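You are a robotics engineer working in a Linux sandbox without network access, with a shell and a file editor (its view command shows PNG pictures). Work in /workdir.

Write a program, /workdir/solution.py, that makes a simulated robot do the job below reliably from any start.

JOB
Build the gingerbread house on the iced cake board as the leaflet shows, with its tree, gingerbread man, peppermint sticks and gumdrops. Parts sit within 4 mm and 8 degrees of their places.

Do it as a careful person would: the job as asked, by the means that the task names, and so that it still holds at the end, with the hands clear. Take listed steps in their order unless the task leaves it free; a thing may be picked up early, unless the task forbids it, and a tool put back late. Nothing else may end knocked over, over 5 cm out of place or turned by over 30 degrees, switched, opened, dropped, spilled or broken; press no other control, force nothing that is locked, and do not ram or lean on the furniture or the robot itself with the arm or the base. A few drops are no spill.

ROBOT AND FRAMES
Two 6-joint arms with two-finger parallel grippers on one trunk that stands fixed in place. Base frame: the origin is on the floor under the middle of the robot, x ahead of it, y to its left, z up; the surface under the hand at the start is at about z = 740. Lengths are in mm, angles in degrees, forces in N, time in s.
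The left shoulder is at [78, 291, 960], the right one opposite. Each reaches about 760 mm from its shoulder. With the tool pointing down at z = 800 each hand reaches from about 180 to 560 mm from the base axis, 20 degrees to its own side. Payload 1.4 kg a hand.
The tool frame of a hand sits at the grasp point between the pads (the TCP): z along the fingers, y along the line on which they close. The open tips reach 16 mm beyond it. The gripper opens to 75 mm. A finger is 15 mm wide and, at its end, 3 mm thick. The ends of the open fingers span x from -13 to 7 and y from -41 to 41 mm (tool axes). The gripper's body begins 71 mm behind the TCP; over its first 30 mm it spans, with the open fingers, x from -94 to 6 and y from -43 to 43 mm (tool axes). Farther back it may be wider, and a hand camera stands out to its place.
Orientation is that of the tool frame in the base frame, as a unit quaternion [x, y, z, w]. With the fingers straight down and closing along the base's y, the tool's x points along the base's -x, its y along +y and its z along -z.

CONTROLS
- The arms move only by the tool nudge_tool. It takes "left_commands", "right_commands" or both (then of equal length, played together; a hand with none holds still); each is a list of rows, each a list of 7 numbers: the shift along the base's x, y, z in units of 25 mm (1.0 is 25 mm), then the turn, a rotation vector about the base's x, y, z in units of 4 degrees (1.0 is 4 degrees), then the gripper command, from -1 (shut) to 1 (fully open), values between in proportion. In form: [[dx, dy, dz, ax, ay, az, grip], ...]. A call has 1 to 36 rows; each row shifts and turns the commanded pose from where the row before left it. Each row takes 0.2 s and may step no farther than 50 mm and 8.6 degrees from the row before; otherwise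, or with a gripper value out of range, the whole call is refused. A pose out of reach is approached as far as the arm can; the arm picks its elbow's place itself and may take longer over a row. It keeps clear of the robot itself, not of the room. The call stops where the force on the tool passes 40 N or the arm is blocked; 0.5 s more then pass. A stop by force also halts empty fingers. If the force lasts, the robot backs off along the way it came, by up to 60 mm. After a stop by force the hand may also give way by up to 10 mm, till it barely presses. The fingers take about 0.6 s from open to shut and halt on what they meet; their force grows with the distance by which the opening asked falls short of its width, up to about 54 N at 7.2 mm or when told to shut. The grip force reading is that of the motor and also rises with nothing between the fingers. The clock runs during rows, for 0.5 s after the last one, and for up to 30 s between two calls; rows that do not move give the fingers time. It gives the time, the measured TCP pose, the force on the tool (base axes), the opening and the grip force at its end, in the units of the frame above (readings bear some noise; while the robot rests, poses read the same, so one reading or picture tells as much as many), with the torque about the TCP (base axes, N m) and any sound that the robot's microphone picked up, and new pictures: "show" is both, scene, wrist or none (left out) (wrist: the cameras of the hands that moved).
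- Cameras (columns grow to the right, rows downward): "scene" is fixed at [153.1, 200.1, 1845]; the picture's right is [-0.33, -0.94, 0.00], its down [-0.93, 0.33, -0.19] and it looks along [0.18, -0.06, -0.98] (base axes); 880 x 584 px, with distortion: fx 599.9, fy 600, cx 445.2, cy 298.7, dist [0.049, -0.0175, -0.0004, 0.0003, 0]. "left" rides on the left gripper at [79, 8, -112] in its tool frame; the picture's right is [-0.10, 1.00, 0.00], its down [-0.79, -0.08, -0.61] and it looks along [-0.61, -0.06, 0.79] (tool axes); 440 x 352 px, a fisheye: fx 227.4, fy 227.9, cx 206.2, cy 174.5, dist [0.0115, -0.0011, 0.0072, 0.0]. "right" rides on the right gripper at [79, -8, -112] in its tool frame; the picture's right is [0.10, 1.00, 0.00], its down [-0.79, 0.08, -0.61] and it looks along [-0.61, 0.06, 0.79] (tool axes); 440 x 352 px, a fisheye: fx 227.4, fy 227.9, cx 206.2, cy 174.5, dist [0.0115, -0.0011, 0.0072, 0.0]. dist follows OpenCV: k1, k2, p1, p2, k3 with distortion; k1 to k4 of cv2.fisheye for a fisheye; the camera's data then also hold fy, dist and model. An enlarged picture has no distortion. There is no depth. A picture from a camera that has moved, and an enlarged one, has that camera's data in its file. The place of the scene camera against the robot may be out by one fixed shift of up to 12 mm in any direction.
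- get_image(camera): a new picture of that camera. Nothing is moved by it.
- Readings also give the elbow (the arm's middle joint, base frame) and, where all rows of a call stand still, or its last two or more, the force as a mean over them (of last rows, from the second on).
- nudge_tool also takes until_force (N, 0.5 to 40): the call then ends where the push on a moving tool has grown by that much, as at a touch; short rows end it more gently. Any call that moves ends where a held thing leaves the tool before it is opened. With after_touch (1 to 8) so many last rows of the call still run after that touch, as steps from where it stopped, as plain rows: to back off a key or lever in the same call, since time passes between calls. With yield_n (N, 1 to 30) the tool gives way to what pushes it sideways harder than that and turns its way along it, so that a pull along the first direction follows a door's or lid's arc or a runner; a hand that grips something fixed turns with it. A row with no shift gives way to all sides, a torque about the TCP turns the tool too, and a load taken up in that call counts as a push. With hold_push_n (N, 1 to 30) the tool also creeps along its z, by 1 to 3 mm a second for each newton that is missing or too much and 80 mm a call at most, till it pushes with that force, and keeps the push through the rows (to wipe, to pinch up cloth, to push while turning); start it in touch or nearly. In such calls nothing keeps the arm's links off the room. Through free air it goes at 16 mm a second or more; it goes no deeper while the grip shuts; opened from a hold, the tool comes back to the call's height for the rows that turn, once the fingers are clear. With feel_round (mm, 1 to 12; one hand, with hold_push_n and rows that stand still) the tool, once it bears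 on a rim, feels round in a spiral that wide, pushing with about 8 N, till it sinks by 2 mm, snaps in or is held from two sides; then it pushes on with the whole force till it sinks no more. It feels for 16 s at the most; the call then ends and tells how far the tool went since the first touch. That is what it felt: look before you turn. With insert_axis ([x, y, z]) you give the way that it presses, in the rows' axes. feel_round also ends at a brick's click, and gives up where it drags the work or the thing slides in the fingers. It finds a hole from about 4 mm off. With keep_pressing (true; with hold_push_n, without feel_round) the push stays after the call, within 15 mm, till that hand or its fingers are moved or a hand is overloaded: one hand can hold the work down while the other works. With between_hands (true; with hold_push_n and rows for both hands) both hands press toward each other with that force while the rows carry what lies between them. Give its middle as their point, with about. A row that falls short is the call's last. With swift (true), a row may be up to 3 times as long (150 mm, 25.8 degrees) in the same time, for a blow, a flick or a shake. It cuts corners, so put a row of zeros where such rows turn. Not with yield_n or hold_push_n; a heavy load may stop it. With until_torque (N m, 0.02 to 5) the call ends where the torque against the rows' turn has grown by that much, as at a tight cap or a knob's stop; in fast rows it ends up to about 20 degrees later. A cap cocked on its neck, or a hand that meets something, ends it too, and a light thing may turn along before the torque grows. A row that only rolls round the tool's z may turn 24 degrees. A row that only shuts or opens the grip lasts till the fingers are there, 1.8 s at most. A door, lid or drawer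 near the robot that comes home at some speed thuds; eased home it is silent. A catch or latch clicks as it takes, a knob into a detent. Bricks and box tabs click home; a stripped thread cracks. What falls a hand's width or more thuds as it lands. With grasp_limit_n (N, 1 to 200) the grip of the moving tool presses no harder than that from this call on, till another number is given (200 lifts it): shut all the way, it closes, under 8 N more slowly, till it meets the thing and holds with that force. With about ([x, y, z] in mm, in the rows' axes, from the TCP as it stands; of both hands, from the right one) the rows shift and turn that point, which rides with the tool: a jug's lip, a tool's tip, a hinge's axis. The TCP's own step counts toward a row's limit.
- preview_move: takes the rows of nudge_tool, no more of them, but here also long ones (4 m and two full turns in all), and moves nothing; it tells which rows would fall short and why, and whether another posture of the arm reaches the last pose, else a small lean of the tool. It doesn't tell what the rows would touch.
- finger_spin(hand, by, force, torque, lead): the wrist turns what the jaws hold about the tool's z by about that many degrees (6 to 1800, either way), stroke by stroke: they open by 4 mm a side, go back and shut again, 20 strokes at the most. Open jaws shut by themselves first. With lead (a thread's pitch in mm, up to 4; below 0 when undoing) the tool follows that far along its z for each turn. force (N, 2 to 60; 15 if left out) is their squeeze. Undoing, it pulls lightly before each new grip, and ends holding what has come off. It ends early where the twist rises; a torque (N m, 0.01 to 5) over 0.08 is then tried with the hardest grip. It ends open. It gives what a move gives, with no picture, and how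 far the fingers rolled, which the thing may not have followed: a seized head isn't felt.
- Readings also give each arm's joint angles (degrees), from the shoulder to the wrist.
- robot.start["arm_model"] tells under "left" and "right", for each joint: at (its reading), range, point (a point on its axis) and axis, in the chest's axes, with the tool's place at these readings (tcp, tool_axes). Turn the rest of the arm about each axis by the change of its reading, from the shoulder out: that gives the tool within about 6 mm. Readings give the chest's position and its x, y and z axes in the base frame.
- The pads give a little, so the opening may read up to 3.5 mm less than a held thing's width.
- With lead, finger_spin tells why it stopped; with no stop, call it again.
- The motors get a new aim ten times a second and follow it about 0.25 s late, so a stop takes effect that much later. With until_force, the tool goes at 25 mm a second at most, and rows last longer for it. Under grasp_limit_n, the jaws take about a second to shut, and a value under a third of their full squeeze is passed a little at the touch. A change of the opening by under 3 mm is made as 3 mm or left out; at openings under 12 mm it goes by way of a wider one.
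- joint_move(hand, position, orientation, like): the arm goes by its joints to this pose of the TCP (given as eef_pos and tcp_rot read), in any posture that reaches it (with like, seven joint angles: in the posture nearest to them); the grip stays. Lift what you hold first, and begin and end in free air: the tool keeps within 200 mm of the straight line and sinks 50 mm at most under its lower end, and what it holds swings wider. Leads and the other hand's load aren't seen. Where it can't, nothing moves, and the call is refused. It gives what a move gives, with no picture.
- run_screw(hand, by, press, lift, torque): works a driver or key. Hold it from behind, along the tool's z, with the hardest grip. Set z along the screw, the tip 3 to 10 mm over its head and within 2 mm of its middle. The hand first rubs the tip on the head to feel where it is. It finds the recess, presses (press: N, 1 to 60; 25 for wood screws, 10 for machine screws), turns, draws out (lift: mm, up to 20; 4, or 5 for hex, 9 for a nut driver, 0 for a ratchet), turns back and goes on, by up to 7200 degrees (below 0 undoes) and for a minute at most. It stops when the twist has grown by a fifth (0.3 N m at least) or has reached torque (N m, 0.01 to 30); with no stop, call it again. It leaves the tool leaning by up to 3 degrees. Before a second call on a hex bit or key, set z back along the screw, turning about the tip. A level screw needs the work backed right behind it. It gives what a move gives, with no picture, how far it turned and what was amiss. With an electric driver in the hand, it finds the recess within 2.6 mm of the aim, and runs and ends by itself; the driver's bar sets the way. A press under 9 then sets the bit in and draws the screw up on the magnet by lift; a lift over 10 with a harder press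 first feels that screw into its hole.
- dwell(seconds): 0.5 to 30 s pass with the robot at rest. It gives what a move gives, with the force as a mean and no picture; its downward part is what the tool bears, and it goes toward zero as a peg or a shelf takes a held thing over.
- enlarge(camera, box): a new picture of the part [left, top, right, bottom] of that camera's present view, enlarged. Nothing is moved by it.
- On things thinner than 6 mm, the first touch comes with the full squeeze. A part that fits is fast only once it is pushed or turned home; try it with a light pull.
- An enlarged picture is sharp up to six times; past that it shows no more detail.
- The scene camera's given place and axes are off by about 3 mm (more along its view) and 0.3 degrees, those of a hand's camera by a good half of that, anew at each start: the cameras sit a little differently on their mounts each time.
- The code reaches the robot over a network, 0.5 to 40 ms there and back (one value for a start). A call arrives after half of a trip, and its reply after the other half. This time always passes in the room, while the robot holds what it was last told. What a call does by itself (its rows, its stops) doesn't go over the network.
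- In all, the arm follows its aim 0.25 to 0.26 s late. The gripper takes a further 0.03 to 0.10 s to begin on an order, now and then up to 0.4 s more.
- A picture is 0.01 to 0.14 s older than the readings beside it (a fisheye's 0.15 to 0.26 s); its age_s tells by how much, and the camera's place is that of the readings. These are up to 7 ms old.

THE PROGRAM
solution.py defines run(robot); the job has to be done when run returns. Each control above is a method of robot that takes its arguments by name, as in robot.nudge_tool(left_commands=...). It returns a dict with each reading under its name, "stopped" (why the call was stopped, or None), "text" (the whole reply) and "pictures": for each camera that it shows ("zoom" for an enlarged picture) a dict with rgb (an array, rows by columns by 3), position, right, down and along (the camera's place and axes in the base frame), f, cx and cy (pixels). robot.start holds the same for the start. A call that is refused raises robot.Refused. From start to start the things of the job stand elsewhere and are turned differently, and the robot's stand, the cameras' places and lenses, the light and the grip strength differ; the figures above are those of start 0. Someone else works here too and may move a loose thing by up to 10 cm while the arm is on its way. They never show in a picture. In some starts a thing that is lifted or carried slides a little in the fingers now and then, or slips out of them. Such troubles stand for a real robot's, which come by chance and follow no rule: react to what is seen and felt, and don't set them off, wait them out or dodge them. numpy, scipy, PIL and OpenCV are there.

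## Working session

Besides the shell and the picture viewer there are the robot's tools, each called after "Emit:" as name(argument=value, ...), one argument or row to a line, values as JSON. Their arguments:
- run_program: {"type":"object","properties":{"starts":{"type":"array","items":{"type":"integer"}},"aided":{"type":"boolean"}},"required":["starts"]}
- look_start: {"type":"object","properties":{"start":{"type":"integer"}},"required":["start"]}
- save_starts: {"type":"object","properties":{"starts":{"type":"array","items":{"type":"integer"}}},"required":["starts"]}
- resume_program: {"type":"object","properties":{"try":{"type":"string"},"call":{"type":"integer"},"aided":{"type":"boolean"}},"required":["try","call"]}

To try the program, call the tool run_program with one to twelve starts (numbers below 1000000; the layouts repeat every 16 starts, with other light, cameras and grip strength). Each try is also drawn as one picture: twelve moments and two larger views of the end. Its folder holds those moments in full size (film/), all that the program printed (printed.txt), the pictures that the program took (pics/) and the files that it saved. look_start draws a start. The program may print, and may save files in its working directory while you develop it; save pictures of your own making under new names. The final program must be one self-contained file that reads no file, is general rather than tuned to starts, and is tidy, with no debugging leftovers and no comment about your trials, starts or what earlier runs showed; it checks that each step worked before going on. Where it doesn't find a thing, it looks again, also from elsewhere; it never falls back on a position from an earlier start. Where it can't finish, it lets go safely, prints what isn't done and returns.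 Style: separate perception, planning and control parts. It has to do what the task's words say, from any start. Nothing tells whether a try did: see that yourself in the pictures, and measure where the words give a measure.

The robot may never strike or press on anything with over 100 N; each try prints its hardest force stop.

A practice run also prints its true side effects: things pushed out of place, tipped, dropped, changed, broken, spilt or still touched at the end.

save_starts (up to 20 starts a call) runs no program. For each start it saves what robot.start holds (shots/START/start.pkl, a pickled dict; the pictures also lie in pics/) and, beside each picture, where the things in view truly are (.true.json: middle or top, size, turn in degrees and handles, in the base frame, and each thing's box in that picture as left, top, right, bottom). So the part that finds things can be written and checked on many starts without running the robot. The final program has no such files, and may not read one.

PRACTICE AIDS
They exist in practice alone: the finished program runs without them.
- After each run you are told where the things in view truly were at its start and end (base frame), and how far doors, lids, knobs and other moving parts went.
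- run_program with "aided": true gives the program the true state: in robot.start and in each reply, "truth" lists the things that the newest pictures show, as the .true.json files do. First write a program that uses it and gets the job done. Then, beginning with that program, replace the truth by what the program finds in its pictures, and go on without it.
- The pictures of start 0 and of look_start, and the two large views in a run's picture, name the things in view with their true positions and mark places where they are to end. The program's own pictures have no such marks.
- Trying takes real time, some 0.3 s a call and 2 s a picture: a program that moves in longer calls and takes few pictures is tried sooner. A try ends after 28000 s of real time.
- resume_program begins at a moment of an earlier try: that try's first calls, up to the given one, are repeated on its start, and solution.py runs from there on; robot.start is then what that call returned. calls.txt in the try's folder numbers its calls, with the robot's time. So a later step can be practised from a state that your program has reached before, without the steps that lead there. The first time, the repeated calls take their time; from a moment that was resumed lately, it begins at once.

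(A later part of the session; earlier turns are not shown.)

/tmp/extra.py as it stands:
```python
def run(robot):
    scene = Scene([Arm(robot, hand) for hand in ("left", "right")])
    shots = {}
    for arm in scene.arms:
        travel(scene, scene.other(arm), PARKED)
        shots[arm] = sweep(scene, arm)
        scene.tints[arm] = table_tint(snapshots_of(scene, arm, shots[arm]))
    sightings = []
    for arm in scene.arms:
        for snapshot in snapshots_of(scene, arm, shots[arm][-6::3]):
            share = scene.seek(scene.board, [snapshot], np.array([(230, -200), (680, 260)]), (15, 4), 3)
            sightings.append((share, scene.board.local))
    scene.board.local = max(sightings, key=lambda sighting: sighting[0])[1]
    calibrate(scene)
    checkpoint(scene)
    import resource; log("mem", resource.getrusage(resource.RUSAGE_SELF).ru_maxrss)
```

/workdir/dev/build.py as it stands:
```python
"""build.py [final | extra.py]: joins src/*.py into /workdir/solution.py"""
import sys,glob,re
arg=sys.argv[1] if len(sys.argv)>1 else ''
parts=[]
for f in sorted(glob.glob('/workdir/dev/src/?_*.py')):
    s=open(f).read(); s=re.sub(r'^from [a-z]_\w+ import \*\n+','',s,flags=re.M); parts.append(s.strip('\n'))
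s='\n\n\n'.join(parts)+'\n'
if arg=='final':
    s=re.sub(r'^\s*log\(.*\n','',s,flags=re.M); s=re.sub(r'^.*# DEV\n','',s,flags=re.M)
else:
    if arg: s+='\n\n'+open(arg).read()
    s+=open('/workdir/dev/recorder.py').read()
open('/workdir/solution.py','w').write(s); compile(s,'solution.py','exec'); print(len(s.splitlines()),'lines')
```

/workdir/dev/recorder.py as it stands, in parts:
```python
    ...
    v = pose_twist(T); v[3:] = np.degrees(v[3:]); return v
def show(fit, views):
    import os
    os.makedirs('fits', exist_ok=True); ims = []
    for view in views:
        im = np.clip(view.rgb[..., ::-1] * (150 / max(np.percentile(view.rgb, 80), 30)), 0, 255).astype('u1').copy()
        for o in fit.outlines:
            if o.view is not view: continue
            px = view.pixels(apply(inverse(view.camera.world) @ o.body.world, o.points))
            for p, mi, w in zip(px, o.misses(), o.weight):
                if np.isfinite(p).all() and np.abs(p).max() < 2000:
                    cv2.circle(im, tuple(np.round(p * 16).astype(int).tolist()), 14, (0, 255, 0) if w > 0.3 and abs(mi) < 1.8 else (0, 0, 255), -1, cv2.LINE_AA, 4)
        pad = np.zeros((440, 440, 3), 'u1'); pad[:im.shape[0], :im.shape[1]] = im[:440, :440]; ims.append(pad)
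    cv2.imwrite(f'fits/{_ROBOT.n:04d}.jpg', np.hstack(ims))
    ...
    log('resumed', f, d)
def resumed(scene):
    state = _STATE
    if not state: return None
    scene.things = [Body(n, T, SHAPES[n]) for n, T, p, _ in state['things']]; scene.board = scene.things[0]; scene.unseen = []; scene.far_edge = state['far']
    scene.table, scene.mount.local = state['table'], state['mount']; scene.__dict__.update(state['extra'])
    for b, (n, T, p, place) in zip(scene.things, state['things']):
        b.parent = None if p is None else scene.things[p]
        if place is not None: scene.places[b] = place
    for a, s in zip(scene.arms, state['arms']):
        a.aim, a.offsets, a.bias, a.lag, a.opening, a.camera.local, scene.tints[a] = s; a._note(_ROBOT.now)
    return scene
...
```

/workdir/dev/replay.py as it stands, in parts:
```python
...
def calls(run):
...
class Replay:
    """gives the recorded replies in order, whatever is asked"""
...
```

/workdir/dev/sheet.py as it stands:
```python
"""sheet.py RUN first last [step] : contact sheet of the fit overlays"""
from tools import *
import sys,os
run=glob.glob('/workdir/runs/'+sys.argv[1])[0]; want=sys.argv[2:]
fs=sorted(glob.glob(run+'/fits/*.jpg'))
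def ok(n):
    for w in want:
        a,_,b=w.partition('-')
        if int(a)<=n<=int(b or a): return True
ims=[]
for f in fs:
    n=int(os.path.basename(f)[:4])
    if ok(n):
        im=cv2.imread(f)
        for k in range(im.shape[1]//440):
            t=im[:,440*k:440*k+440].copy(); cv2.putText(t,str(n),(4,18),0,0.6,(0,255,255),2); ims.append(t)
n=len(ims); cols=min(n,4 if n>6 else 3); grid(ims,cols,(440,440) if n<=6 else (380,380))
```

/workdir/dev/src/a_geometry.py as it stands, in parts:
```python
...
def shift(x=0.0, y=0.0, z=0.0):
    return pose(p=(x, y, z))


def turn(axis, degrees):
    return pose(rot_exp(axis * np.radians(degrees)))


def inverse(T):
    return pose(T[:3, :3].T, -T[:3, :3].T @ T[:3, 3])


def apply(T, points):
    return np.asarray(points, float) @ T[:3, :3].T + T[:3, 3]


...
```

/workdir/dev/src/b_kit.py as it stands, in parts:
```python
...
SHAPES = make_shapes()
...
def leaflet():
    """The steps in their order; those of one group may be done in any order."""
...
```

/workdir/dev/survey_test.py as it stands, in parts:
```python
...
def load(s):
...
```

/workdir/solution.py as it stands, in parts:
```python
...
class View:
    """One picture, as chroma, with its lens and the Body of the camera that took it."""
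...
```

View /tmp/v.png

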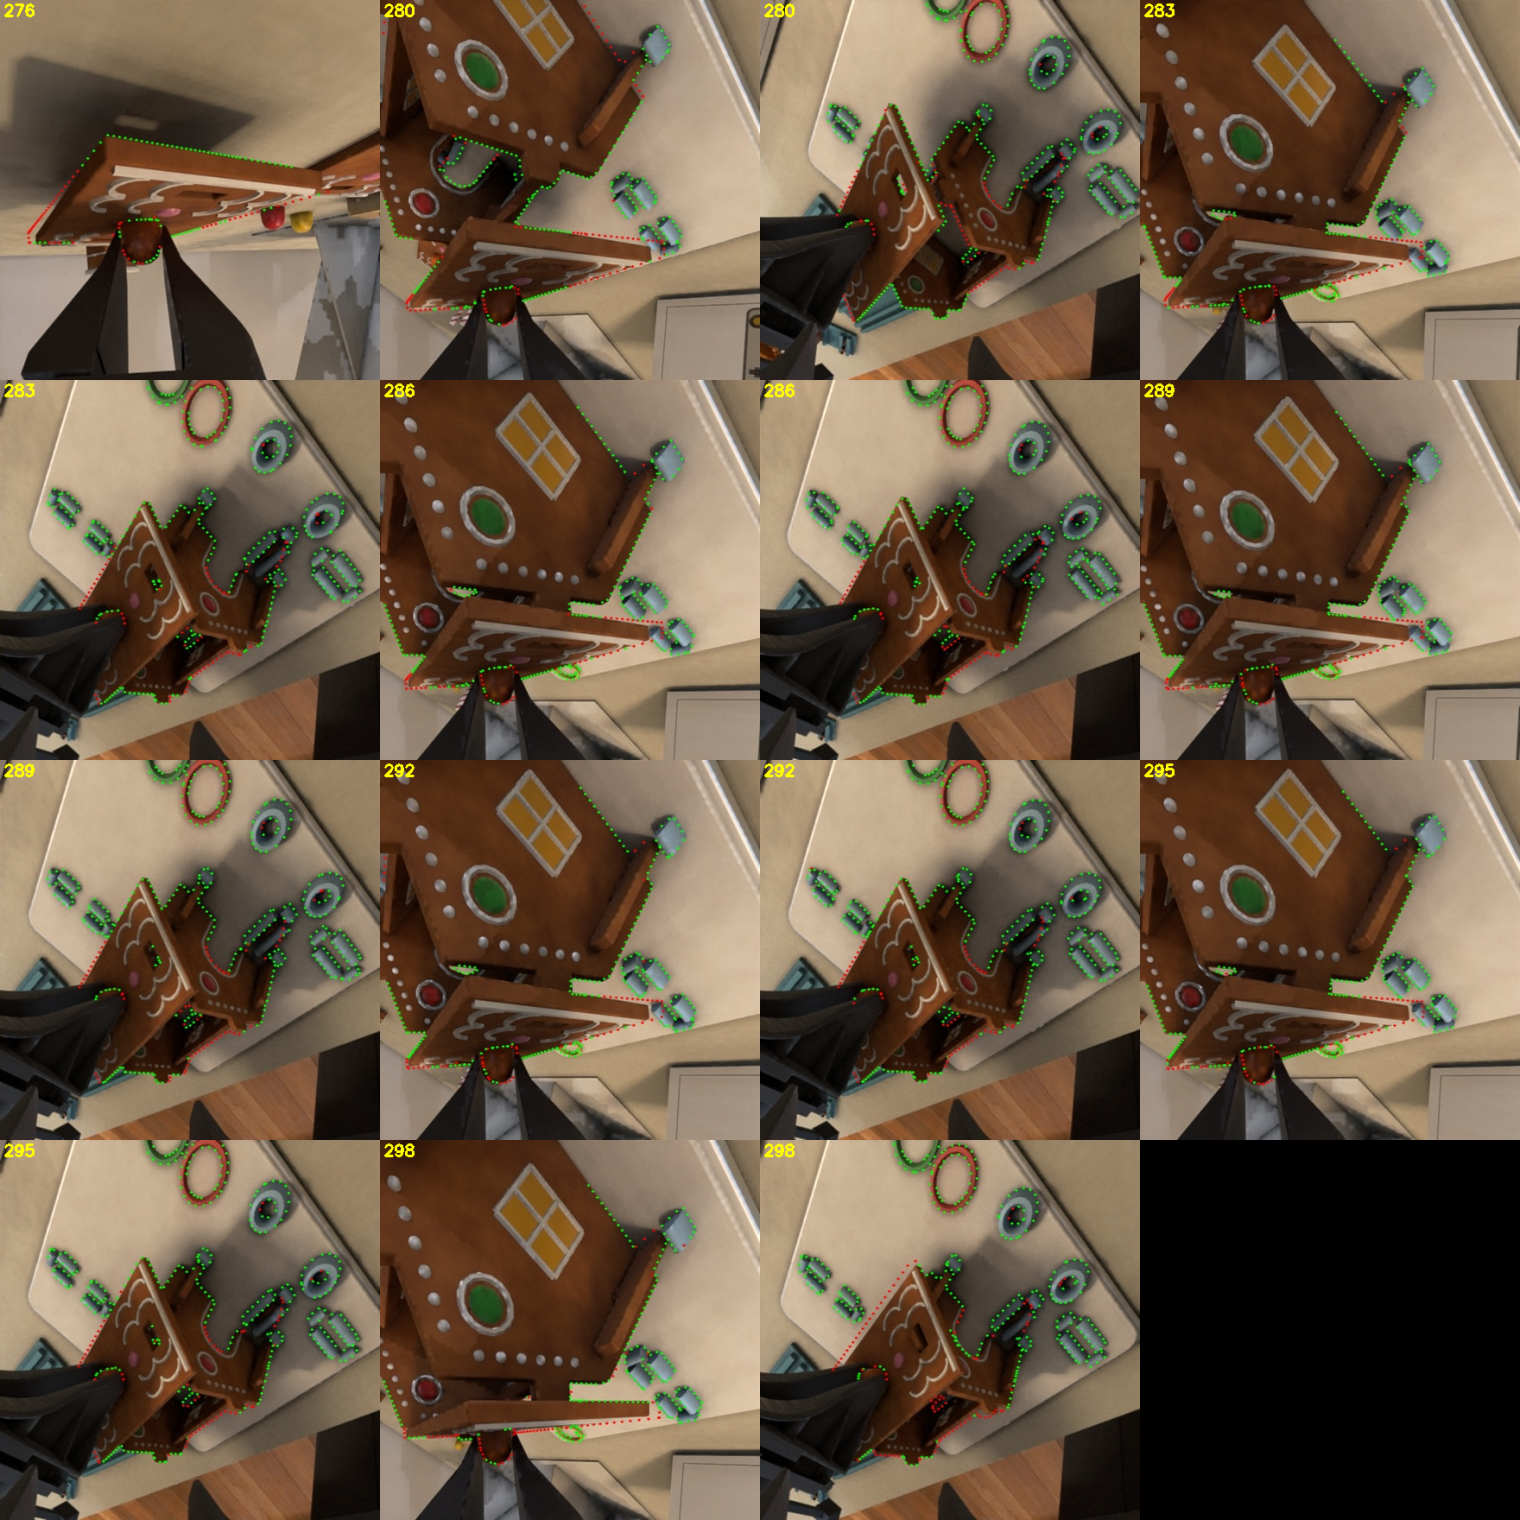

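```bash
cd /workdir/dev; cat > tr.py <<'E'
"""tr.py RUN key first last: true pose of the things named key in the board's frame, call by call"""
import pickle,sys,numpy as np,glob
from b_kit import *
run=glob.glob('/workdir/runs/'+sys.argv[1])[0]; key=sys.argv[2]; a,b=map(int,sys.argv[3:5])
f=open(run+'/calls.pkl','rb'); board=None; last=None
seats=[(s.name,s.places[0]) for g in leaflet() for s in g]
while True:
    try: n,name,args,r=pickle.load(f)
    except EOFError: break
    t=r.get('truth')
    if not t: continue
    t=t['things'] if isinstance(t,dict) else t
    board=next((x for x in t if 'board' in x['name']),board)
    if not a<=n<=b: continue
    B=inverse(shift(*board['centre'][:2],750)@turn(Z,board['yaw'])); out=[]
    for x in t:
        if any(k in x['name'] for k in key.split(',')):
            c=apply(B,x['centre'])
            if np.abs(c[:2]).max()>135: continue
            k=x['name'].split()[-1] if 'tree' not in x['name'] and 'door c' not in x['name'] else ('tree' if 'tree' in x['name'] else 'door')
            cands=[(nm,P) for nm,P in seats if k in nm]
            def off(nm,P):
                pts=SHAPES[nm].triangles.reshape(-1,3); return apply(inverse(P),c)-(pts.min(0)+pts.max(0))/2
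            nm,P=min(cands,key=lambda s:np.linalg.norm(off(*s)))
            out.append(f"{nm} {np.round(off(nm,P),1)} yaw {(x['yaw']-board['yaw']+45)%90-45:.0f} tilt {x['tilt']}")
    if out and out!=last: print(n,name[:5],' | '.join(sorted(out))); last=out
E
./py tr.py 014_start13 roof,gable 276 338; echo; ./py tr.py 014_start0 roof,gable 260 345;  echo; ./py tr.py 014_start1 roof,gable 255 310
```

```text
276 enlar doorway gable [ 0.7 -0.5 -0.5] yaw 0 tilt 0 | window gable [-0.1 -1.9 -0.5] yaw 1 tilt 0
277 nudge doorway gable [ 0.7 -0.5 -0.5] yaw 0 tilt 0 | roof [ 3.9  1.5 37.5] yaw 2 tilt 39 | window gable [-0.1 -1.9 -0.5] yaw 1 tilt 0
278 nudge doorway gable [ 0.7 -0.5 -0.5] yaw 0 tilt 0 | roof [ 3.8  0.5 37.4] yaw 2 tilt 39 | window gable [-0.1 -1.9 -0.5] yaw 1 tilt 0
281 nudge doorway gable [ 0.7 -0.5 -0.5] yaw 0 tilt 0 | roof [-1.6  0.2 12.9] yaw 0 tilt 36 | window gable [-0.1 -1.9 -0.5] yaw 1 tilt 0
284 nudge doorway gable [ 0.7 -0.5 -0.5] yaw 0 tilt 0 | roof [-0.4 -1.9 12.6] yaw 0 tilt 36 | window gable [-0.1 -1.9 -0.5] yaw 1 tilt 0
287 nudge doorway gable [ 0.7 -0.5 -0.5] yaw 0 tilt 0 | roof [-1.7 -0.8 12.9] yaw 0 tilt 35 | window gable [-0.1 -1.9 -0.5] yaw 1 tilt 0
290 nudge doorway gable [ 0.7 -0.5 -0.5] yaw 0 tilt 0 | roof [-2.9 -0.8 14.4] yaw -1 tilt 35 | window gable [-0.1 -1.9 -0.5] yaw 1 tilt 0
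293 nudge doorway gable [ 0.7 -0.5 -0.5] yaw 0 tilt 0 | roof [-1.6 -1.9 14.2] yaw -1 tilt 35 | window gable [-0.1 -1.9 -0.5] yaw 1 tilt 0
296 nudge doorway gable [-1.4 -1.2 -0.5] yaw 0 tilt 2 | roof [-1.2 -5.1  3.1] yaw -1 tilt 38 | window gable [-0.2 -2.9 -0.5] yaw 0 tilt 2
299 nudge doorway gable [-1.6 -2.2 -0.5] yaw 0 tilt 3 | roof [ 0.  -6.2  2.8] yaw -1 tilt 38 | window gable [-1.2 -2.7 -1.5] yaw 0 tilt 2
302 nudge doorway gable [-1.3 -0.2 -0.5] yaw 0 tilt 0 | roof [-1.6  0.7  6.6] yaw 1 tilt 39 | window gable [-1.9 -0.6  0.5] yaw 1 tilt 1
303 nudge doorway gable [-1.3 -0.2 -0.5] yaw 0 tilt 0 | roof [-5.1  0.6 12.7] yaw -1 tilt 39 | window gable [-1.9 -0.6 -0.5] yaw 1 tilt 0
306 nudge doorway gable [-1.3 -0.2 -0.5] yaw 0 tilt 0 | roof [-4.4  0.5 13.3] yaw -1 tilt 39 | window gable [-1.9 -0.6 -0.5] yaw 1 tilt 0
309 nudge doorway gable [-0.6 -2.4 -0.5] yaw 0 tilt 3 | roof [-2.3 -2.   3.5] yaw -2 tilt 36 | window gable [-2.2 -2.6 -0.5] yaw 0 tilt 2
312 nudge doorway gable [-1.6 -2.2 -0.5] yaw 0 tilt 2 | roof [-2.1 -2.7 11.3] yaw -1 tilt 38 | window gable [-1.2 -2.7 -0.5] yaw 0 tilt 6
313 nudge doorway gable [-1.6 -2.2 -0.5] yaw 0 tilt 3 | roof [-1.5 -1.5  9.2] yaw -1 tilt 38 | window gable [-1.2 -2.7 -0.5] yaw 0 tilt 6
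316 nudge doorway gable [-1.6 -2.2 -0.5] yaw 0 tilt 3 | roof [-3.3  0.6 10.3] yaw -1 tilt 39 | window gable [-1.2 -2.7 -0.5] yaw 0 tilt 6
319 nudge doorway gable [-1.6 -2.2 -0.5] yaw 0 tilt 3 | roof [-5.4 -1.4 12.5] yaw -2 tilt 38 | window gable [-1.2 -2.7 -0.5] yaw 0 tilt 6
322 nudge doorway gable [-1.6 -2.2 -0.5] yaw 0 tilt 3 | roof [-4.4  0.5 13.3] yaw -1 tilt 38 | window gable [-1.2 -2.7 -0.5] yaw 0 tilt 6
325 nudge doorway gable [-1.6 -2.2 -0.5] yaw 0 tilt 4 | roof [-2.6 -2.2  7.1] yaw -2 tilt 37 | window gable [-2.2 -2.6 -0.5] yaw 0 tilt 6
326 enlar doorway gable [-1.6 -2.2 -0.5] yaw 0 tilt 4 | roof [-1.8 -2.4  7.7] yaw -2 tilt 37 | window gable [-2.2 -2.6 -0.5] yaw 0 tilt 6
328 nudge doorway gable [-1.6 -2.2 -0.5] yaw 0 tilt 3 | roof [-3.6 -3.5 11.4] yaw -1 tilt 38 | window gable [-2.2 -2.6 -0.5] yaw 0 tilt 6
329 nudge doorway gable [-1.6 -2.2 -0.5] yaw 0 tilt 3 | roof [-6.3 -2.2 11.8] yaw -2 tilt 38 | window gable [-2.2 -2.6 -0.5] yaw 0 tilt 6
332 nudge doorway gable [-1.6 -2.2 -0.5] yaw 0 tilt 3 | roof [-4.2  0.3 14.7] yaw -1 tilt 38 | window gable [-2.2 -2.6 -0.5] yaw 0 tilt 6
335 nudge doorway gable [-1.6 -2.2 -0.5] yaw 0 tilt 5 | roof [-0.5 -3.5  7.4] yaw -2 tilt 37 | window gable [-2.2 -2.6 -0.5] yaw 0 tilt 6
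338 nudge doorway gable [-1.6 -2.2 -0.5] yaw 0 tilt 4 | roof [-2.5 -3.4  8.4] yaw -1 tilt 38 | window gable [-2.2 -2.6 -0.5] yaw 0 tilt 6

260 nudge doorway gable [ 2.7 -0.5 -0.5] yaw 1 tilt 0 | window gable [-2.1 -0.8 -0.5] yaw 2 tilt 0
263 nudge doorway gable [ 2.7 -0.5 -0.5] yaw 1 tilt 0 | roof [ 1.8 -2.3 42.1] yaw 0 tilt 37 | window gable [-2.1 -0.8 -0.5] yaw 2 tilt 0
264 nudge doorway gable [ 2.7 -0.5 -0.5] yaw 1 tilt 0 | roof [ 1.7 -1.4 42.1] yaw 0 tilt 37 | window gable [-2.1 -0.8 -0.5] yaw 2 tilt 0
267 nudge doorway gable [ 2.7 -0.5 -0.5] yaw 1 tilt 0 | roof [ 1.8 -2.7 63.6] yaw 0 tilt 36 | window gable [-2.1 -0.8 -0.5] yaw 2 tilt 0
270 nudge doorway gable [ 2.7 -0.5 -0.5] yaw 1 tilt 0 | roof [ 4.3 -1.6 61.8] yaw -1 tilt 36 | window gable [-2.1 -0.8 -0.5] yaw 2 tilt 0
272 enlar doorway gable [ 2.7 -0.5 -0.5] yaw 1 tilt 0 | roof [ 4.4 -2.6 61.9] yaw -1 tilt 36 | window gable [-2.1 -0.8 -0.5] yaw 2 tilt 0
273 nudge doorway gable [ 2.7 -0.5 -0.5] yaw 1 tilt 0 | roof [ 1.8 -2.7 63.6] yaw -1 tilt 36 | window gable [-2.1 -0.8 -0.5] yaw 2 tilt 0
276 nudge doorway gable [ 2.7 -0.5 -0.5] yaw 1 tilt 0 | roof [ 3.  -2.7 62. ] yaw -1 tilt 36 | window gable [-2.1 -0.8 -0.5] yaw 2 tilt 0
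279 nudge doorway gable [ 1.8 -1.6 -0.5] yaw 0 tilt 2 | roof [ 4.1 -3.5  9.8] yaw -1 tilt 36 | window gable [-2.1 -0.8 -0.5] yaw 2 tilt 0
282 nudge doorway gable [-0.2 -1.9 -1.5] yaw 0 tilt 2 | roof [ 3.8 -3.8  7. ] yaw -1 tilt 38 | window gable [-3.1 -0.9 -1.5] yaw 1 tilt 1
285 nudge doorway gable [-2.2 -2.1 -2.5] yaw 0 tilt 3 | roof [ 2.9 -5.   5. ] yaw -1 tilt 37 | window gable [-4.1 -1.  -2.5] yaw 1 tilt 1
288 nudge doorway gable [-2.2 -2.1 -1.5] yaw 0 tilt 2 | roof [ 5.6 -3.8  4.6] yaw -2 tilt 38 | window gable [-3.1 -0.9 -1.5] yaw 1 tilt 1
289 nudge doorway gable [-1.4 -0.  -0.5] yaw 0 tilt 0 | roof [ 58.1 -12.3 -15.4] yaw 3 tilt 71 | window gable [-2.1 -0.8 -0.5] yaw 1 tilt 0
304 nudge doorway gable [-1.4 -0.  -0.5] yaw 0 tilt 0 | roof [ 3.   0.1 27.9] yaw 0 tilt 37 | roof [ 58.1 -12.3 -15.4] yaw 3 tilt 71 | window gable [-2.1 -0.8 -0.5] yaw 1 tilt 0
308 nudge doorway gable [-1.4 -0.  -0.5] yaw 0 tilt 0 | roof [ 1.3 -1.1 13.9] yaw 0 tilt 36 | roof [ 58.1 -12.3 -15.4] yaw 3 tilt 71 | window gable [-2.1 -0.8 -0.5] yaw 1 tilt 0
311 nudge doorway gable [-1.4 -0.  -0.5] yaw 0 tilt 0 | roof [ 1.3  2.1 16.5] yaw 1 tilt 36 | roof [ 58.1 -12.3 -15.4] yaw 3 tilt 71 | window gable [-2.1 -0.8 -0.5] yaw 1 tilt 0
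314 nudge doorway gable [-1.4 -0.  -0.5] yaw 0 tilt 0 | roof [ 2.7  0.1 15. ] yaw 1 tilt 36 | roof [ 58.1 -12.3 -15.4] yaw 3 tilt 71 | window gable [-2.1 -0.8 -0.5] yaw 1 tilt 0
317 nudge doorway gable [-1.4 -0.  -0.5] yaw 0 tilt 0 | roof [ 1.5  0.1 16.6] yaw 2 tilt 36 | roof [ 58.1 -12.3 -15.4] yaw 3 tilt 71 | window gable [-2.1 -0.8 -0.5] yaw 1 tilt 0
320 nudge doorway gable [-1.2 -2.  -1.5] yaw 0 tilt 2 | roof [ 58.1 -12.3 -15.4] yaw 3 tilt 71 | roof [2.2 2.5 7. ] yaw 1 tilt 34 | window gable [-2.  -1.8 -0.5] yaw 1 tilt 2
323 nudge doorway gable [-1.4 -0.  -0.5] yaw 0 tilt 0 | roof [ 58.1 -12.3 -15.4] yaw 3 tilt 71 | roof [-0.5  4.2 20.1] yaw 1 tilt 34 | window gable [-2.  -1.8 -0.5] yaw 0 tilt 4
324 nudge doorway gable [-1.4 -0.  -0.5] yaw 0 tilt 0 | roof [ 1.1  0.8 13.7] yaw 2 tilt 34 | roof [ 58.1 -12.3 -15.4] yaw 3 tilt 71 | window gable [-2.  -1.8 -0.5] yaw 0 tilt 4
327 nudge doorway gable [-1.4 -0.  -0.5] yaw 0 tilt 0 | roof [ 1.4  1.1 16.5] yaw 1 tilt 35 | roof [ 58.1 -12.3 -15.4] yaw 3 tilt 71 | window gable [-2.  -1.8 -0.5] yaw 0 tilt 4
330 nudge doorway gable [-1.4 -0.  -0.5] yaw 0 tilt 0 | roof [ 1.3  2.1 16.5] yaw 1 tilt 35 | roof [ 58.1 -12.3 -15.4] yaw 3 tilt 71 | window gable [-2.  -1.8 -0.5] yaw 0 tilt 4
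333 nudge doorway gable [-1.3 -1.  -0.5] yaw 0 tilt 1 | roof [ 58.9 -12.2 -14.8] yaw 3 tilt 71 | roof [1.2 3.2 4.9] yaw 1 tilt 38 | window gable [-1.  -1.6 -0.5] yaw 0 tilt 4
336 nudge doorway gable [-0.2 -1.9 -0.5] yaw 0 tilt 2 | roof [ 0.4  3.7 -0.7] yaw 0 tilt 37 | roof [ 59.7 -12.  -14.2] yaw 3 tilt 74 | window gable [ 2.1 -2.3 -0.5] yaw 0 tilt 5
339 nudge doorway gable [-0.2 -1.9 -0.5] yaw 0 tilt 2 | roof [ 0.4  3.7 -0.7] yaw 0 tilt 38 | roof [ 59.7 -12.  -14.2] yaw 3 tilt 74 | window gable [ 2.1 -2.3 -0.5] yaw 0 tilt 5
340 nudge doorway gable [-0.2 -1.9 -0.5] yaw 0 tilt 2 | roof [ 1.   3.7 -1.5] yaw -1 tilt 38 | roof [ 59.7 -12.  -14.2] yaw 3 tilt 74 | window gable [ 2.1 -2.3 -0.5] yaw 0 tilt 5

255 nudge doorway gable [ 2.6 -0.2 -0.5] yaw 1 tilt 0 | window gable [-1.4 -0.6 -0.5] yaw 1 tilt 0
256 nudge doorway gable [ 2.6 -0.2 -0.5] yaw 1 tilt 0 | roof [ 0.7 -2.4 43.8] yaw 1 tilt 37 | window gable [-1.4 -0.6 -0.5] yaw 1 tilt 0
257 nudge doorway gable [ 2.6 -0.2 -0.5] yaw 1 tilt 0 | roof [ 1.3 -2.4 43. ] yaw 1 tilt 37 | window gable [-1.4 -0.6 -0.5] yaw 1 tilt 0
260 nudge doorway gable [ 2.6 -0.2 -0.5] yaw 1 tilt 0 | roof [ 1.8 -0.4 63.6] yaw 1 tilt 36 | window gable [-1.4 -0.6 -0.5] yaw 1 tilt 0
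263 nudge doorway gable [ 2.6 -0.2 -0.5] yaw 1 tilt 0 | roof [ 3.6  2.6 61.2] yaw 0 tilt 36 | window gable [-1.4 -0.6 -0.5] yaw 1 tilt 0
266 nudge doorway gable [ 2.6 -0.2 -0.5] yaw 1 tilt 0 | roof [ 1.8  0.6 63.6] yaw -1 tilt 37 | window gable [-1.4 -0.6 -0.5] yaw 1 tilt 0
269 nudge doorway gable [-0.4 -3.2 -0.5] yaw 0 tilt 2 | roof [ 1.2 -1.4  8.8] yaw 0 tilt 37 | window gable [-1.4 -1.6 -0.5] yaw 1 tilt 1
272 nudge doorway gable [-2.4 -2.1 -1.5] yaw 0 tilt 3 | roof [ 0.3 -1.4  6.8] yaw 1 tilt 37 | window gable [-3.4 -1.6 -1.5] yaw 1 tilt 1
275 nudge doorway gable [-1.4 -1.1 -0.5] yaw 0 tilt 2 | roof [ 2.5 -3.4  2.2] yaw -3 tilt 38 | window gable [-3.4 -1.6 -1.5] yaw 1 tilt 1
276 nudge doorway gable [-1.4 -0.1 -0.5] yaw 0 tilt 1 | roof [10.5 -3.4  3.3] yaw -15 tilt 38 | window gable [-2.4 -1.6 -0.5] yaw 1 tilt 0
292 nudge doorway gable [-1.4 -0.1 -0.5] yaw 0 tilt 1 | roof [ 3.  -0.7 35.4] yaw 0 tilt 38 | roof [10.5 -3.4  3.3] yaw -15 tilt 38 | window gable [-2.4 -1.6 -0.5] yaw 1 tilt 0
293 nudge doorway gable [-1.4 -0.1 -0.5] yaw 0 tilt 1 | roof [ 3.3 -1.7 38.3] yaw 0 tilt 37 | roof [10.5 -3.4  3.3] yaw -15 tilt 38 | window gable [-2.4 -1.6 -0.5] yaw 1 tilt 0
296 nudge doorway gable [-1.4 -0.1 -0.5] yaw 0 tilt 1 | roof [ 0.6  4.3 10.8] yaw -1 tilt 36 | roof [10.5 -3.4  3.3] yaw -15 tilt 38 | window gable [-2.4 -0.6 -0.5] yaw 1 tilt 0
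299 nudge doorway gable [-1.4 -0.1 -0.5] yaw 0 tilt 1 | roof [ 1.5  1.3 12.8] yaw -1 tilt 36 | roof [10.5 -3.4  3.3] yaw -15 tilt 38 | window gable [-2.4 -0.6 -0.5] yaw 1 tilt 0
302 nudge doorway gable [-0.4  0.8 -1.5] yaw 0 tilt 1 | roof [ 3.2 -1.7  9. ] yaw -2 tilt 37 | roof [11.9 -1.4  3.2] yaw -16 tilt 39 | window gable [-1.4  0.4 -1.5] yaw 0 tilt 2
305 nudge doorway gable [-0.4  0.8 -0.5] yaw -1 tilt 0 | roof [ 2.3 -1.7 13.4] yaw -1 tilt 37 | roof [11.3 -2.4  4. ] yaw -16 tilt 39 | window gable [-1.4 -0.6 -0.5] yaw 0 tilt 1
306 nudge doorway gable [-0.4  0.8 -0.5] yaw -1 tilt 0 | roof [ 0.3  2.3 14.4] yaw -1 tilt 38 | roof [11.3 -2.4  4. ] yaw -16 tilt 39 | window gable [-1.4 -0.6 -0.5] yaw 0 tilt 1
309 nudge doorway gable [-0.4  0.8 -0.5] yaw -1 tilt 0 | roof [ 0.9  1.3 13.6] yaw -1 tilt 37 | roof [11.3 -2.4  4. ] yaw -16 tilt 39 | window gable [-1.4 -0.6 -0.5] yaw 0 tilt 1
```

```bash
cd /workdir/runs; for s in 0 1; do sed -n '/PLAN roof/,/PLAN lower/p' 014_start$s/log.txt | grep "hover\|down\|SET\|press\|in hand\|PLAN" | cut -c1-120 | head -32; echo; done
```

```text
[250 478s] PLAN roof right 0.20 0 [0.0 0.0 -1.0 -0.0 0.0 23.0]
[256 491s]   hover 10.00 [-0.1 -0.3 2.1] [0.0 -0.1 0.0]
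[258 493s]   down [0.8 0.4 -0.6]
[261 498s]   in hand (142,0.65) [1.6 -0.6 -4.7 -0.3 -1.1 -0.1]
[269 522s]   hover 58.00 [0.9 0.5 59.0 0.5 0.1 0.2] [1.2 0.6]
[272 525s]   hover 58.00 [-1.3 -0.1 57.5 0.1 0.0 0.3] [1.7 0.3]
[275 529s]   hover 58.00 [0.8 1.0 58.9 0.2 -0.1 0.1] [0.9 1.0]
[278 532s]   hover 58.00 [-0.3 0.4 57.8 -0.4 0.0 0.0] [0.3 0.4]
[281 537s]   down 4 [-2.1 2.3 5.2 0.3 -0.4 -0.4] lag [-1.6 1.7 -0.1]
[284 540s]   down -2.00 [-1.1 3.1 2.6 0.8 -1.6 -0.5] lag [-2.4 2.1 1.9]
[287 542s]   press [-1.0 4.5 0.6 1.0 -1.7 -0.1] lag [-3.4 3.8 3.9]
[291 547s]   SET roof [0.2 3.9 -3.8 2.1 -1.5 -1.8] TRUE ([36.5 -12.3 -47.8],3.00,71)
[292 549s] PLAN roof right 3.30 0 [0.5 0.5 -0.6 -3.8 -3.8 20.5]
[298 559s]   hover 10.00 [0.8 0.4 -0.6] [0.2 0.1 -0.1]
[300 561s]   down [-0.5 -0.4 -0.5]
[303 566s]   in hand (92,0.65) [-0.1 0.7 0.3 0.5 1.4 -0.6]
[310 588s]   hover 14.00 [0.3 -1.8 11.9 0.1 -0.0 -0.2] [0.6 2.0]
[313 592s]   hover 14.00 [-0.7 1.1 14.9 -0.3 0.1 -0.1] [0.8 1.2]
[316 595s]   hover 14.00 [0.8 0.2 14.0 -0.1 -0.2 -0.2] [1.0 0.3]
[319 598s]   hover 14.00 [-0.7 -0.7 14.4 0.1 -0.0 0.1] [0.8 0.8]
[322 602s]   down -2.00 [0.7 2.5 5.5 2.7 -0.5 -0.2] lag [3.8 1.4 4.6]
[326 607s]   hover 14.00 [0.7 -0.5 11.3 0.8 -0.3 0.2] [1.0 0.7]
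[329 610s]   hover 14.00 [0.9 0.0 13.8 0.1 -0.2 0.2] [1.1 0.2]
[332 614s]   hover 14.00 [0.6 0.2 14.4 0.2 0.3 0.2] [0.9 0.3]
[335 617s]   down -2.00 [-1.5 1.8 2.5 -2.7 0.7 1.1] lag [2.5 1.4 2.8]
[338 620s]   press [-2.1 2.8 -2.4 0.7 0.0 0.1] lag [1.3 2.3 3.9]
[342 625s]   SET roof [2.3 2.6 -0.9 0.4 0.6 -1.0] TRUE ([0.1 -3.7 -1.8],-181.00,38)
[343 627s] PLAN lower tree half left 0.20 0 [-0.1 0.0 -1.0 11.6 -0.0 70.0]

[241 455s] PLAN roof right 0.30 0 [0.0 0.0 -1.0 -0.0 -0.0 23.0]
[247 471s]   hover 10.00 [0.7 -0.8 -2.4] [-0.1 -0.3 -0.2]
[249 474s]   hover 10.00 [0.3 0.1 1.2] [-0.1 -0.2 -0.1]
[251 476s]   down [-0.5 0.5 -0.8]
[254 481s]   in hand (105,0.52) [1.7 0.4 -2.5 0.2 -2.0 -0.5]
[262 501s]   hover 58.00 [0.9 2.0 59.4 0.1 0.0 0.6] [1.5 2.4]
[265 504s]   hover 58.00 [-1.1 -1.1 56.7 0.1 -0.0 0.4] [1.5 1.3]
[268 507s]   hover 58.00 [0.5 0.7 59.3 0.4 -0.2 -0.1] [0.7 0.8]
[271 512s]   down 4 [0.9 2.0 4.1 0.5 -0.5 -0.1] lag [1.3 1.6 0.6]
[274 515s]   down -2.00 [1.8 2.8 1.6 0.7 -0.5 0.5] lag [-0.4 2.0 3.3]
[278 519s]   SET roof [-3.4 -0.8 -4.3 1.3 -0.4 -7.0] TRUE ([10.4 -3.4 -3.8],165.00,38)
[279 521s] PLAN roof left 2.30 0 [-0.6 0.4 -0.7 4.3 -2.5 20.9]
[286 537s]   hover 10.00 [-0.9 0.4 0.7] [-0.4 -0.0 0.3]
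[288 539s]   down [-1.5 0.7 -0.0]
[291 544s]   in hand (106,0.62) [-0.1 0.5 0.4 -0.8 -2.2 0.4]
[298 564s]   hover 14.00 [0.7 -3.0 10.8 -0.4 -0.6 -0.1] [0.9 3.1]
[301 567s]   hover 14.00 [0.4 0.6 12.4 0.2 0.0 0.2] [0.7 0.7]
[304 570s]   down -2.00 [-2.5 3.5 7.3 0.1 0.2 -0.3] lag [6.0 -3.2 6.3]
[308 575s]   hover 14.00 [1.4 -0.9 14.3 -0.8 -1.0 0.1] [1.6 1.0]
[311 579s]   hover 14.00 [0.8 -1.0 13.3 0.2 0.2 -0.2] [1.1 1.2]
[314 582s]   hover 14.00 [-0.6 0.6 13.8 -0.2 -0.1 0.1] [0.7 0.7]
[317 585s]   down -2.00 [-1.5 1.6 8.1 1.5 0.8 -0.2] lag [5.4 -1.7 5.9]
[321 590s]   hover 14.00 [-0.1 -0.3 12.5 -0.1 -0.0 0.0] [0.2 0.3]
[324 593s]   down -2.00 [-2.5 2.3 6.6 1.2 1.7 -0.2] lag [4.9 -2.2 6.0]
[328 598s]   hover 14.00 [1.4 -1.1 11.8 0.4 -0.1 -0.2] [1.7 1.2]
[331 601s]   hover 14.00 [-0.7 -0.1 14.1 0.2 -0.1 -0.2] [1.0 0.3]
[334 605s]   hover 14.00 [0.1 0.0 14.8 -0.1 0.0 0.2] [0.3 0.1]
[337 608s]   down -2.00 [-1.0 1.9 7.3 1.7 1.1 0.0] lag [4.4 -1.9 5.9]
```

```bash
cd /workdir/dev; ./py sheet.py 014_start0 256 261 266 278 281
```

```text
(no output)
```

View /tmp/v.png

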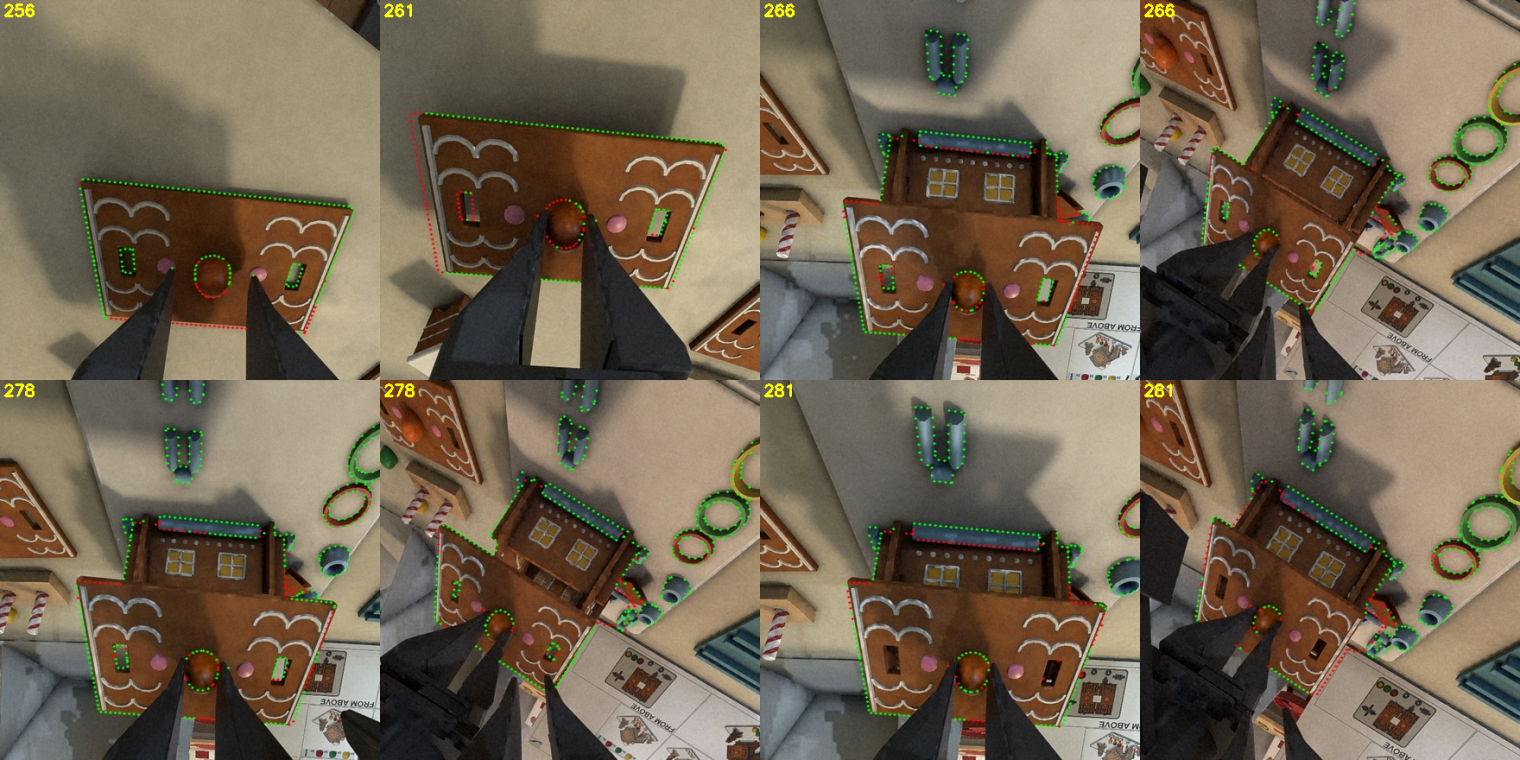

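```bash
cd /workdir/dev; cat shape.py tools.py replay.py rerun.py dbg.py; ls ../runs/014_start0/pics | sed -n '1,6p'; ls ../runs/014_start0/pics | grep "^25[0-9]\|^26[01]"
```

```text
from dbg import *
def anchors(o):
    """for each outline point: two flat triangle-vertex indices and a fraction"""
    m=o.body.mesh; a,b=m.ends[:,0],m.ends[:,1]; d=b-a
    t=np.clip(np.einsum('nkc,kc->nk',o.points[:,None]-a,d)/np.sum(d*d,1),0,1)
    k=np.linalg.norm(a+t[...,None]*d-o.points[:,None],axis=2).argmin(1)
    from scipy.spatial import cKDTree
    tr=cKDTree(m.triangles.reshape(-1,3))
    return tr.query(a[k])[1],tr.query(b[k])[1],t[np.arange(len(k)),k][:,None]
def refine(build,P,sig,scenes,rounds=4,reaches=(6,3),verbose=True):
    """build(P)->{kind:mesh}; scenes: list of (views,watched,others,free); bodies need .kind"""
    names=[k for k in P if sig.get(k,sig['*'])>0]; P0=dict(P); S=np.array([sig.get(k,sig['*']) for k in names])
    for it in range(rounds):
        M=build(P); D={}
        for k in names:
            M2=build({**P,k:P[k]+0.01})
            D[k]={n:(M2[n].triangles-M[n].triangles).reshape(-1,3)/0.01 for n in M if M2[n].triangles.shape==M[n].triangles.shape and np.abs(M2[n].triangles-M[n].triangles).max()<0.2}
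        H=np.diag(1/S**2); g=np.array([P[k]-P0[k] for k in names])/S**2; fits=[]; allm=[]
        for views,watched,others,free in scenes:
            for b in watched+others:
                if getattr(b,'kind',None) in M: b.mesh=M[b.kind]
            f=Fit(views,watched,others,free,reaches); fits.append(f)
            n=6*len(f.free); Hs=np.zeros((n+len(names),)*2); Hs[:n,:n]=f.prior; gs=np.zeros(n+len(names))
            for o in f.outlines:
                miss=o.misses(); w=o.weight/(1+(miss/(2.5 if it<rounds-2 else 1.2))**2)**2/4; J=np.zeros((len(miss),n+len(names))); allm+=list(miss[o.weight>.3])
                for i,body in enumerate(f.free):
                    s=(body in o.body.chain())-(body in o.view.camera.chain())
                    if s: J[:,6*i:6*i+6]=s*o.slopes(body.world)
                kind=getattr(o.body,'kind',None)
                if kind in M:
                    ia,ib,t=anchors(o); sl=o.slopes(o.body.world)[:,:3]
                    for j,k in enumerate(names):
                        if kind in D[k]: J[:,n+j]=np.sum(sl*(D[k][kind][ia]*(1-t)+D[k][kind][ib]*t),1)
                Hs+=J.T@(J*w[:,None]); gs+=J.T@(w*miss)
            K=Hs[n:,:n]@np.linalg.inv(Hs[:n,:n]); H+=Hs[n:,n:]-K@Hs[:n,n:]; g+=gs[n:]-K@gs[:n]
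        d=-np.linalg.solve(H,g)
        for k,x in zip(names,d): P[k]+=x
        if verbose: print(it,'median miss',np.median(np.abs(allm)).round(3),len(allm),'step',np.abs(d).max().round(2))
    sd=np.sqrt(np.diag(np.linalg.inv(H)))
    print(' '.join(f'{k}={P[k]:.2f}'+(f'(±{s:.1f})' if s>.15 else '') for k,s in zip(names,sd)))
    return P,fits
import numpy as np, cv2, pickle, glob, json
def bgr(p): return cv2.cvtColor(p['rgb'] if isinstance(p,dict) else p,cv2.COLOR_RGB2BGR)
def grid(ims,n,size=None,out='/tmp/v.png'):
    if size is None: size=ims[0].shape[1::-1]
    def fit(i):
        s=min(size[0]/i.shape[1],size[1]/i.shape[0]); j=cv2.resize(i,(int(i.shape[1]*s),int(i.shape[0]*s)),interpolation=cv2.INTER_AREA) if s!=1 else i
        o=np.zeros((size[1],size[0],3),np.uint8); o[:j.shape[0],:j.shape[1]]=j; return o
    ims=[fit(i) for i in ims]
    while len(ims)%n: ims.append(ims[0]*0)
    cv2.imwrite(out,np.vstack([np.hstack(ims[i:i+n]) for i in range(0,len(ims),n)]))
def rectify(z,O,U,V,ur,vr,s=4,gain=1.5,gridstep=10):
    us=np.arange(ur[0],ur[1],1/s); vs=np.arange(vr[1],vr[0],-1/s)
    P=np.array(O)+us[None,:,None]*np.array(U)+vs[:,None,None]*np.array(V)-z['position']
    x=P@z['right']/(P@z['along'])*z['f']+z['cx']; y=P@z['down']/(P@z['along'])*z['f']+z['cy']
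    im=cv2.remap(bgr(z),x.astype('f4'),y.astype('f4'),cv2.INTER_CUBIC)
    im=np.clip(im*gain,0,255).astype('u1'); g=im.copy()
    if gridstep:
      for u in range(int(np.ceil(ur[0]/gridstep))*gridstep,int(ur[1]),gridstep):
        c=int(round((u-ur[0])*s)); cv2.line(g,(c,0),(c,g.shape[0]),(255,255,0) if u%50 else (0,0,255),1)
        if u%20==0 or s>5: cv2.putText(im,str(u),(c-8,10),0,0.38,(255,255,255),1); cv2.putText(g,str(u),(c-8,10),0,0.38,(255,255,255),1)
      for v in range(int(np.ceil(vr[0]/gridstep))*gridstep,int(vr[1]),gridstep):
        c=int(round((vr[1]-v)*s)); cv2.line(g,(0,c),(g.shape[1],c),(255,255,0) if v%50 else (0,0,255),1)
        if v%20==0 or s>5: cv2.putText(im,str(v),(0,c+4),0,0.38,(255,255,255),1); cv2.putText(g,str(v),(0,c+4),0,0.38,(255,255,255),1)
    return cv2.addWeighted(im,0.7,g,0.3,0)
import sys; sys.path.insert(0,'/workdir/dev')
import pickle,cv2,glob,os,numpy as np
def calls(run):
    d=glob.glob(f'/workdir/runs/{run}')[0]; out=[]
    with open(d+'/calls.pkl','rb') as f:
        while True:
            try: out.append(pickle.load(f))
            except (EOFError,pickle.UnpicklingError): break
    files=sorted((f for f in os.listdir(d+'/pics') if f.endswith('.png') and not f.startswith('000_')),key=lambda f:int(f.split('_')[0])); i=0
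    for n,name,args,r in out:
        for k,p in (r.get('pictures') or {}).items():
            if n==0: p['file']=f'000_{k}.png'
            else: p['file']=files[i]; assert k in files[i]; i+=1
    return d,out
def full(d,c):
    n,name,args,r=c; r=dict(r)
    if r.get('pictures'): r['pictures']={k:dict(p,rgb=cv2.imread(f'{d}/pics/'+p['file'])[...,::-1].copy()) for k,p in r['pictures'].items()}
    return r
class End(BaseException): pass
class Replay:
    """gives the recorded replies in order, whatever is asked"""
    class Refused(Exception): pass
    def __init__(s,run,until=None):
        s.d,s.c=calls(run); s.start=full(s.d,s.c[0]); s.i=0; s.until=until or len(s.c)-1
    def __getattr__(s,name):
        def call(**a):
            s.i+=1
            if s.i>s.until: raise End()
            if s.c[s.i][1]!=name: print('replay diverges at',s.i,name,s.c[s.i][1]); raise End()
            return full(s.d,s.c[s.i])
        return call
"""offline replay of a run with its own (or the current) solution.py, from the start or from a checkpoint"""
from replay import *
import importlib.util
def load(path):
    sp=importlib.util.spec_from_file_location('sol',path); m=importlib.util.module_from_spec(sp); sp.loader.exec_module(m); return m
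def setup(run,state=None,until=None,own=True):
    R=Replay(run,until); m=load(R.d+'/solution.py' if own else '/workdir/solution.py')
    os.makedirs('/tmp/rr',exist_ok=True); os.chdir('/tmp/rr')
    if state:
        k=max(i for i in range(state+1) if R.c[i][1] in('nudge_tool','dwell'))
        st=dict(R.start); st.update({a:b for a,b in R.c[k][3].items() if a!='pictures'}); R.start=st; R.i=state; m.RESUME=f'{R.d}/state_{state}.pkl'
    return R,m
def go(R,m):
    try: m.run(R)
    except End: pass
    print(open('/tmp/rr/log.txt').read())
import sys; sys.path.insert(0,'/workdir/dev/src')
from tools import *
from d_vision import *
def cam_pose(p): return pose(Rotation.from_matrix(np.array([p['right'],p['down'],p['along']]).T).as_matrix(),p['position'])
def draw(fit,view,gain=1.6,s=2):
    im=np.clip(bgr(view.rgb)*gain,0,255).astype('u1'); im=cv2.resize(im,None,fx=s,fy=s,interpolation=cv2.INTER_CUBIC)
    for o in fit.outlines:
        if o.view is not view: continue
        px=view.pixels(apply(inverse(view.camera.world)@o.body.world,o.points)); m=o.misses()
        for p,mi,w in zip(px,m,o.weight):
            if np.isfinite(p).all():
                cv2.circle(im,tuple(np.round(((p+0.5)*s-0.5)*16).astype(int)),int(12*s),(0,255,0) if w>0.3 and abs(mi)<1.8 else (0,0,255),-1,cv2.LINE_AA,4)
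    return im
000_left.json
000_left.png
000_right.json
000_right.png
000_scene.json
000_scene.png
250_zoom.json
250_zoom.png
254_zoom.json
254_zoom.png
258_zoom.json
258_zoom.png
259_zoom.json
259_zoom.png
```

```bash
cd /workdir/dev; df -h /workdir | tail -1; du -sh ../runs; python - <<'E'
s=open('recorder.py').read()
s=s.replace('''def show(fit, views):
    import os
''','''_SCENE = None
_view_init = View.__init__
def _numbered(s, picture, camera):
    _view_init(s, picture, camera); s.n = _ROBOT.n if _ROBOT else 0
View.__init__ = _numbered
def _bodies():
    return [*_SCENE.things, _SCENE.mount, *(b for a in _SCENE.arms for b in (*a.parts, a.camera))]
def show(fit, views):
    import os
    B = _bodies(); ix = lambda b: B.index(b) if b in B else None
    with open('looks.pkl', 'ab') as f:
        _pickle.dump(dict(n=_ROBOT.n, bodies=[(b.name, b.local, ix(b.parent), _SCENE.places.get(b)) for b in B], views=[(v.n, ix(v.camera)) for v in views],
                          free=[ix(b) for b in fit.free], start=fit.start, prior=np.diag(fit.prior) ** -0.5, watched=sorted({ix(o.body) for o in fit.outlines}), truth=_ROBOT.truth,
                          tints=[_SCENE.tints.get(a) for a in _SCENE.arms]), f)
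''')
s=s.replace('''def resumed(scene):
    state = _STATE
''','''def resumed(scene):
    global _SCENE
    state, _SCENE = _STATE, scene
''')
open('recorder.py','w').write(s)
E
./py build.py; cp ../solution.py /tmp/sol014.py
cat > /tmp/rr.py <<'E'
from rerun import *
import sys,shutil
run=sys.argv[1]; R=Replay(run); m=load('/tmp/sol014.py'); d='/tmp/rr_'+run; shutil.rmtree(d,ignore_errors=True); os.makedirs(d); os.chdir(d)
try: m.run(R)
except End: pass
shutil.copy('looks.pkl',R.d+'/looks.pkl'); print(run,R.i,len(R.c))
E
(./py /tmp/rr.py 014_start0 & ./py /tmp/rr.py 014_start13; ./py /tmp/rr.py 014_start1; wait)
```

```text
/dev/vda        252G  2.9G   79G   4% /
1.4G	../runs
1911 lines
CRASH sol.Trouble: the roof does not go into its place
014_start13 338 339
CRASH sol.Trouble: no way for the left arm
014_start0 509 510
CRASH sol.Trouble: the roof does not go into its place
014_start1 338 339
```

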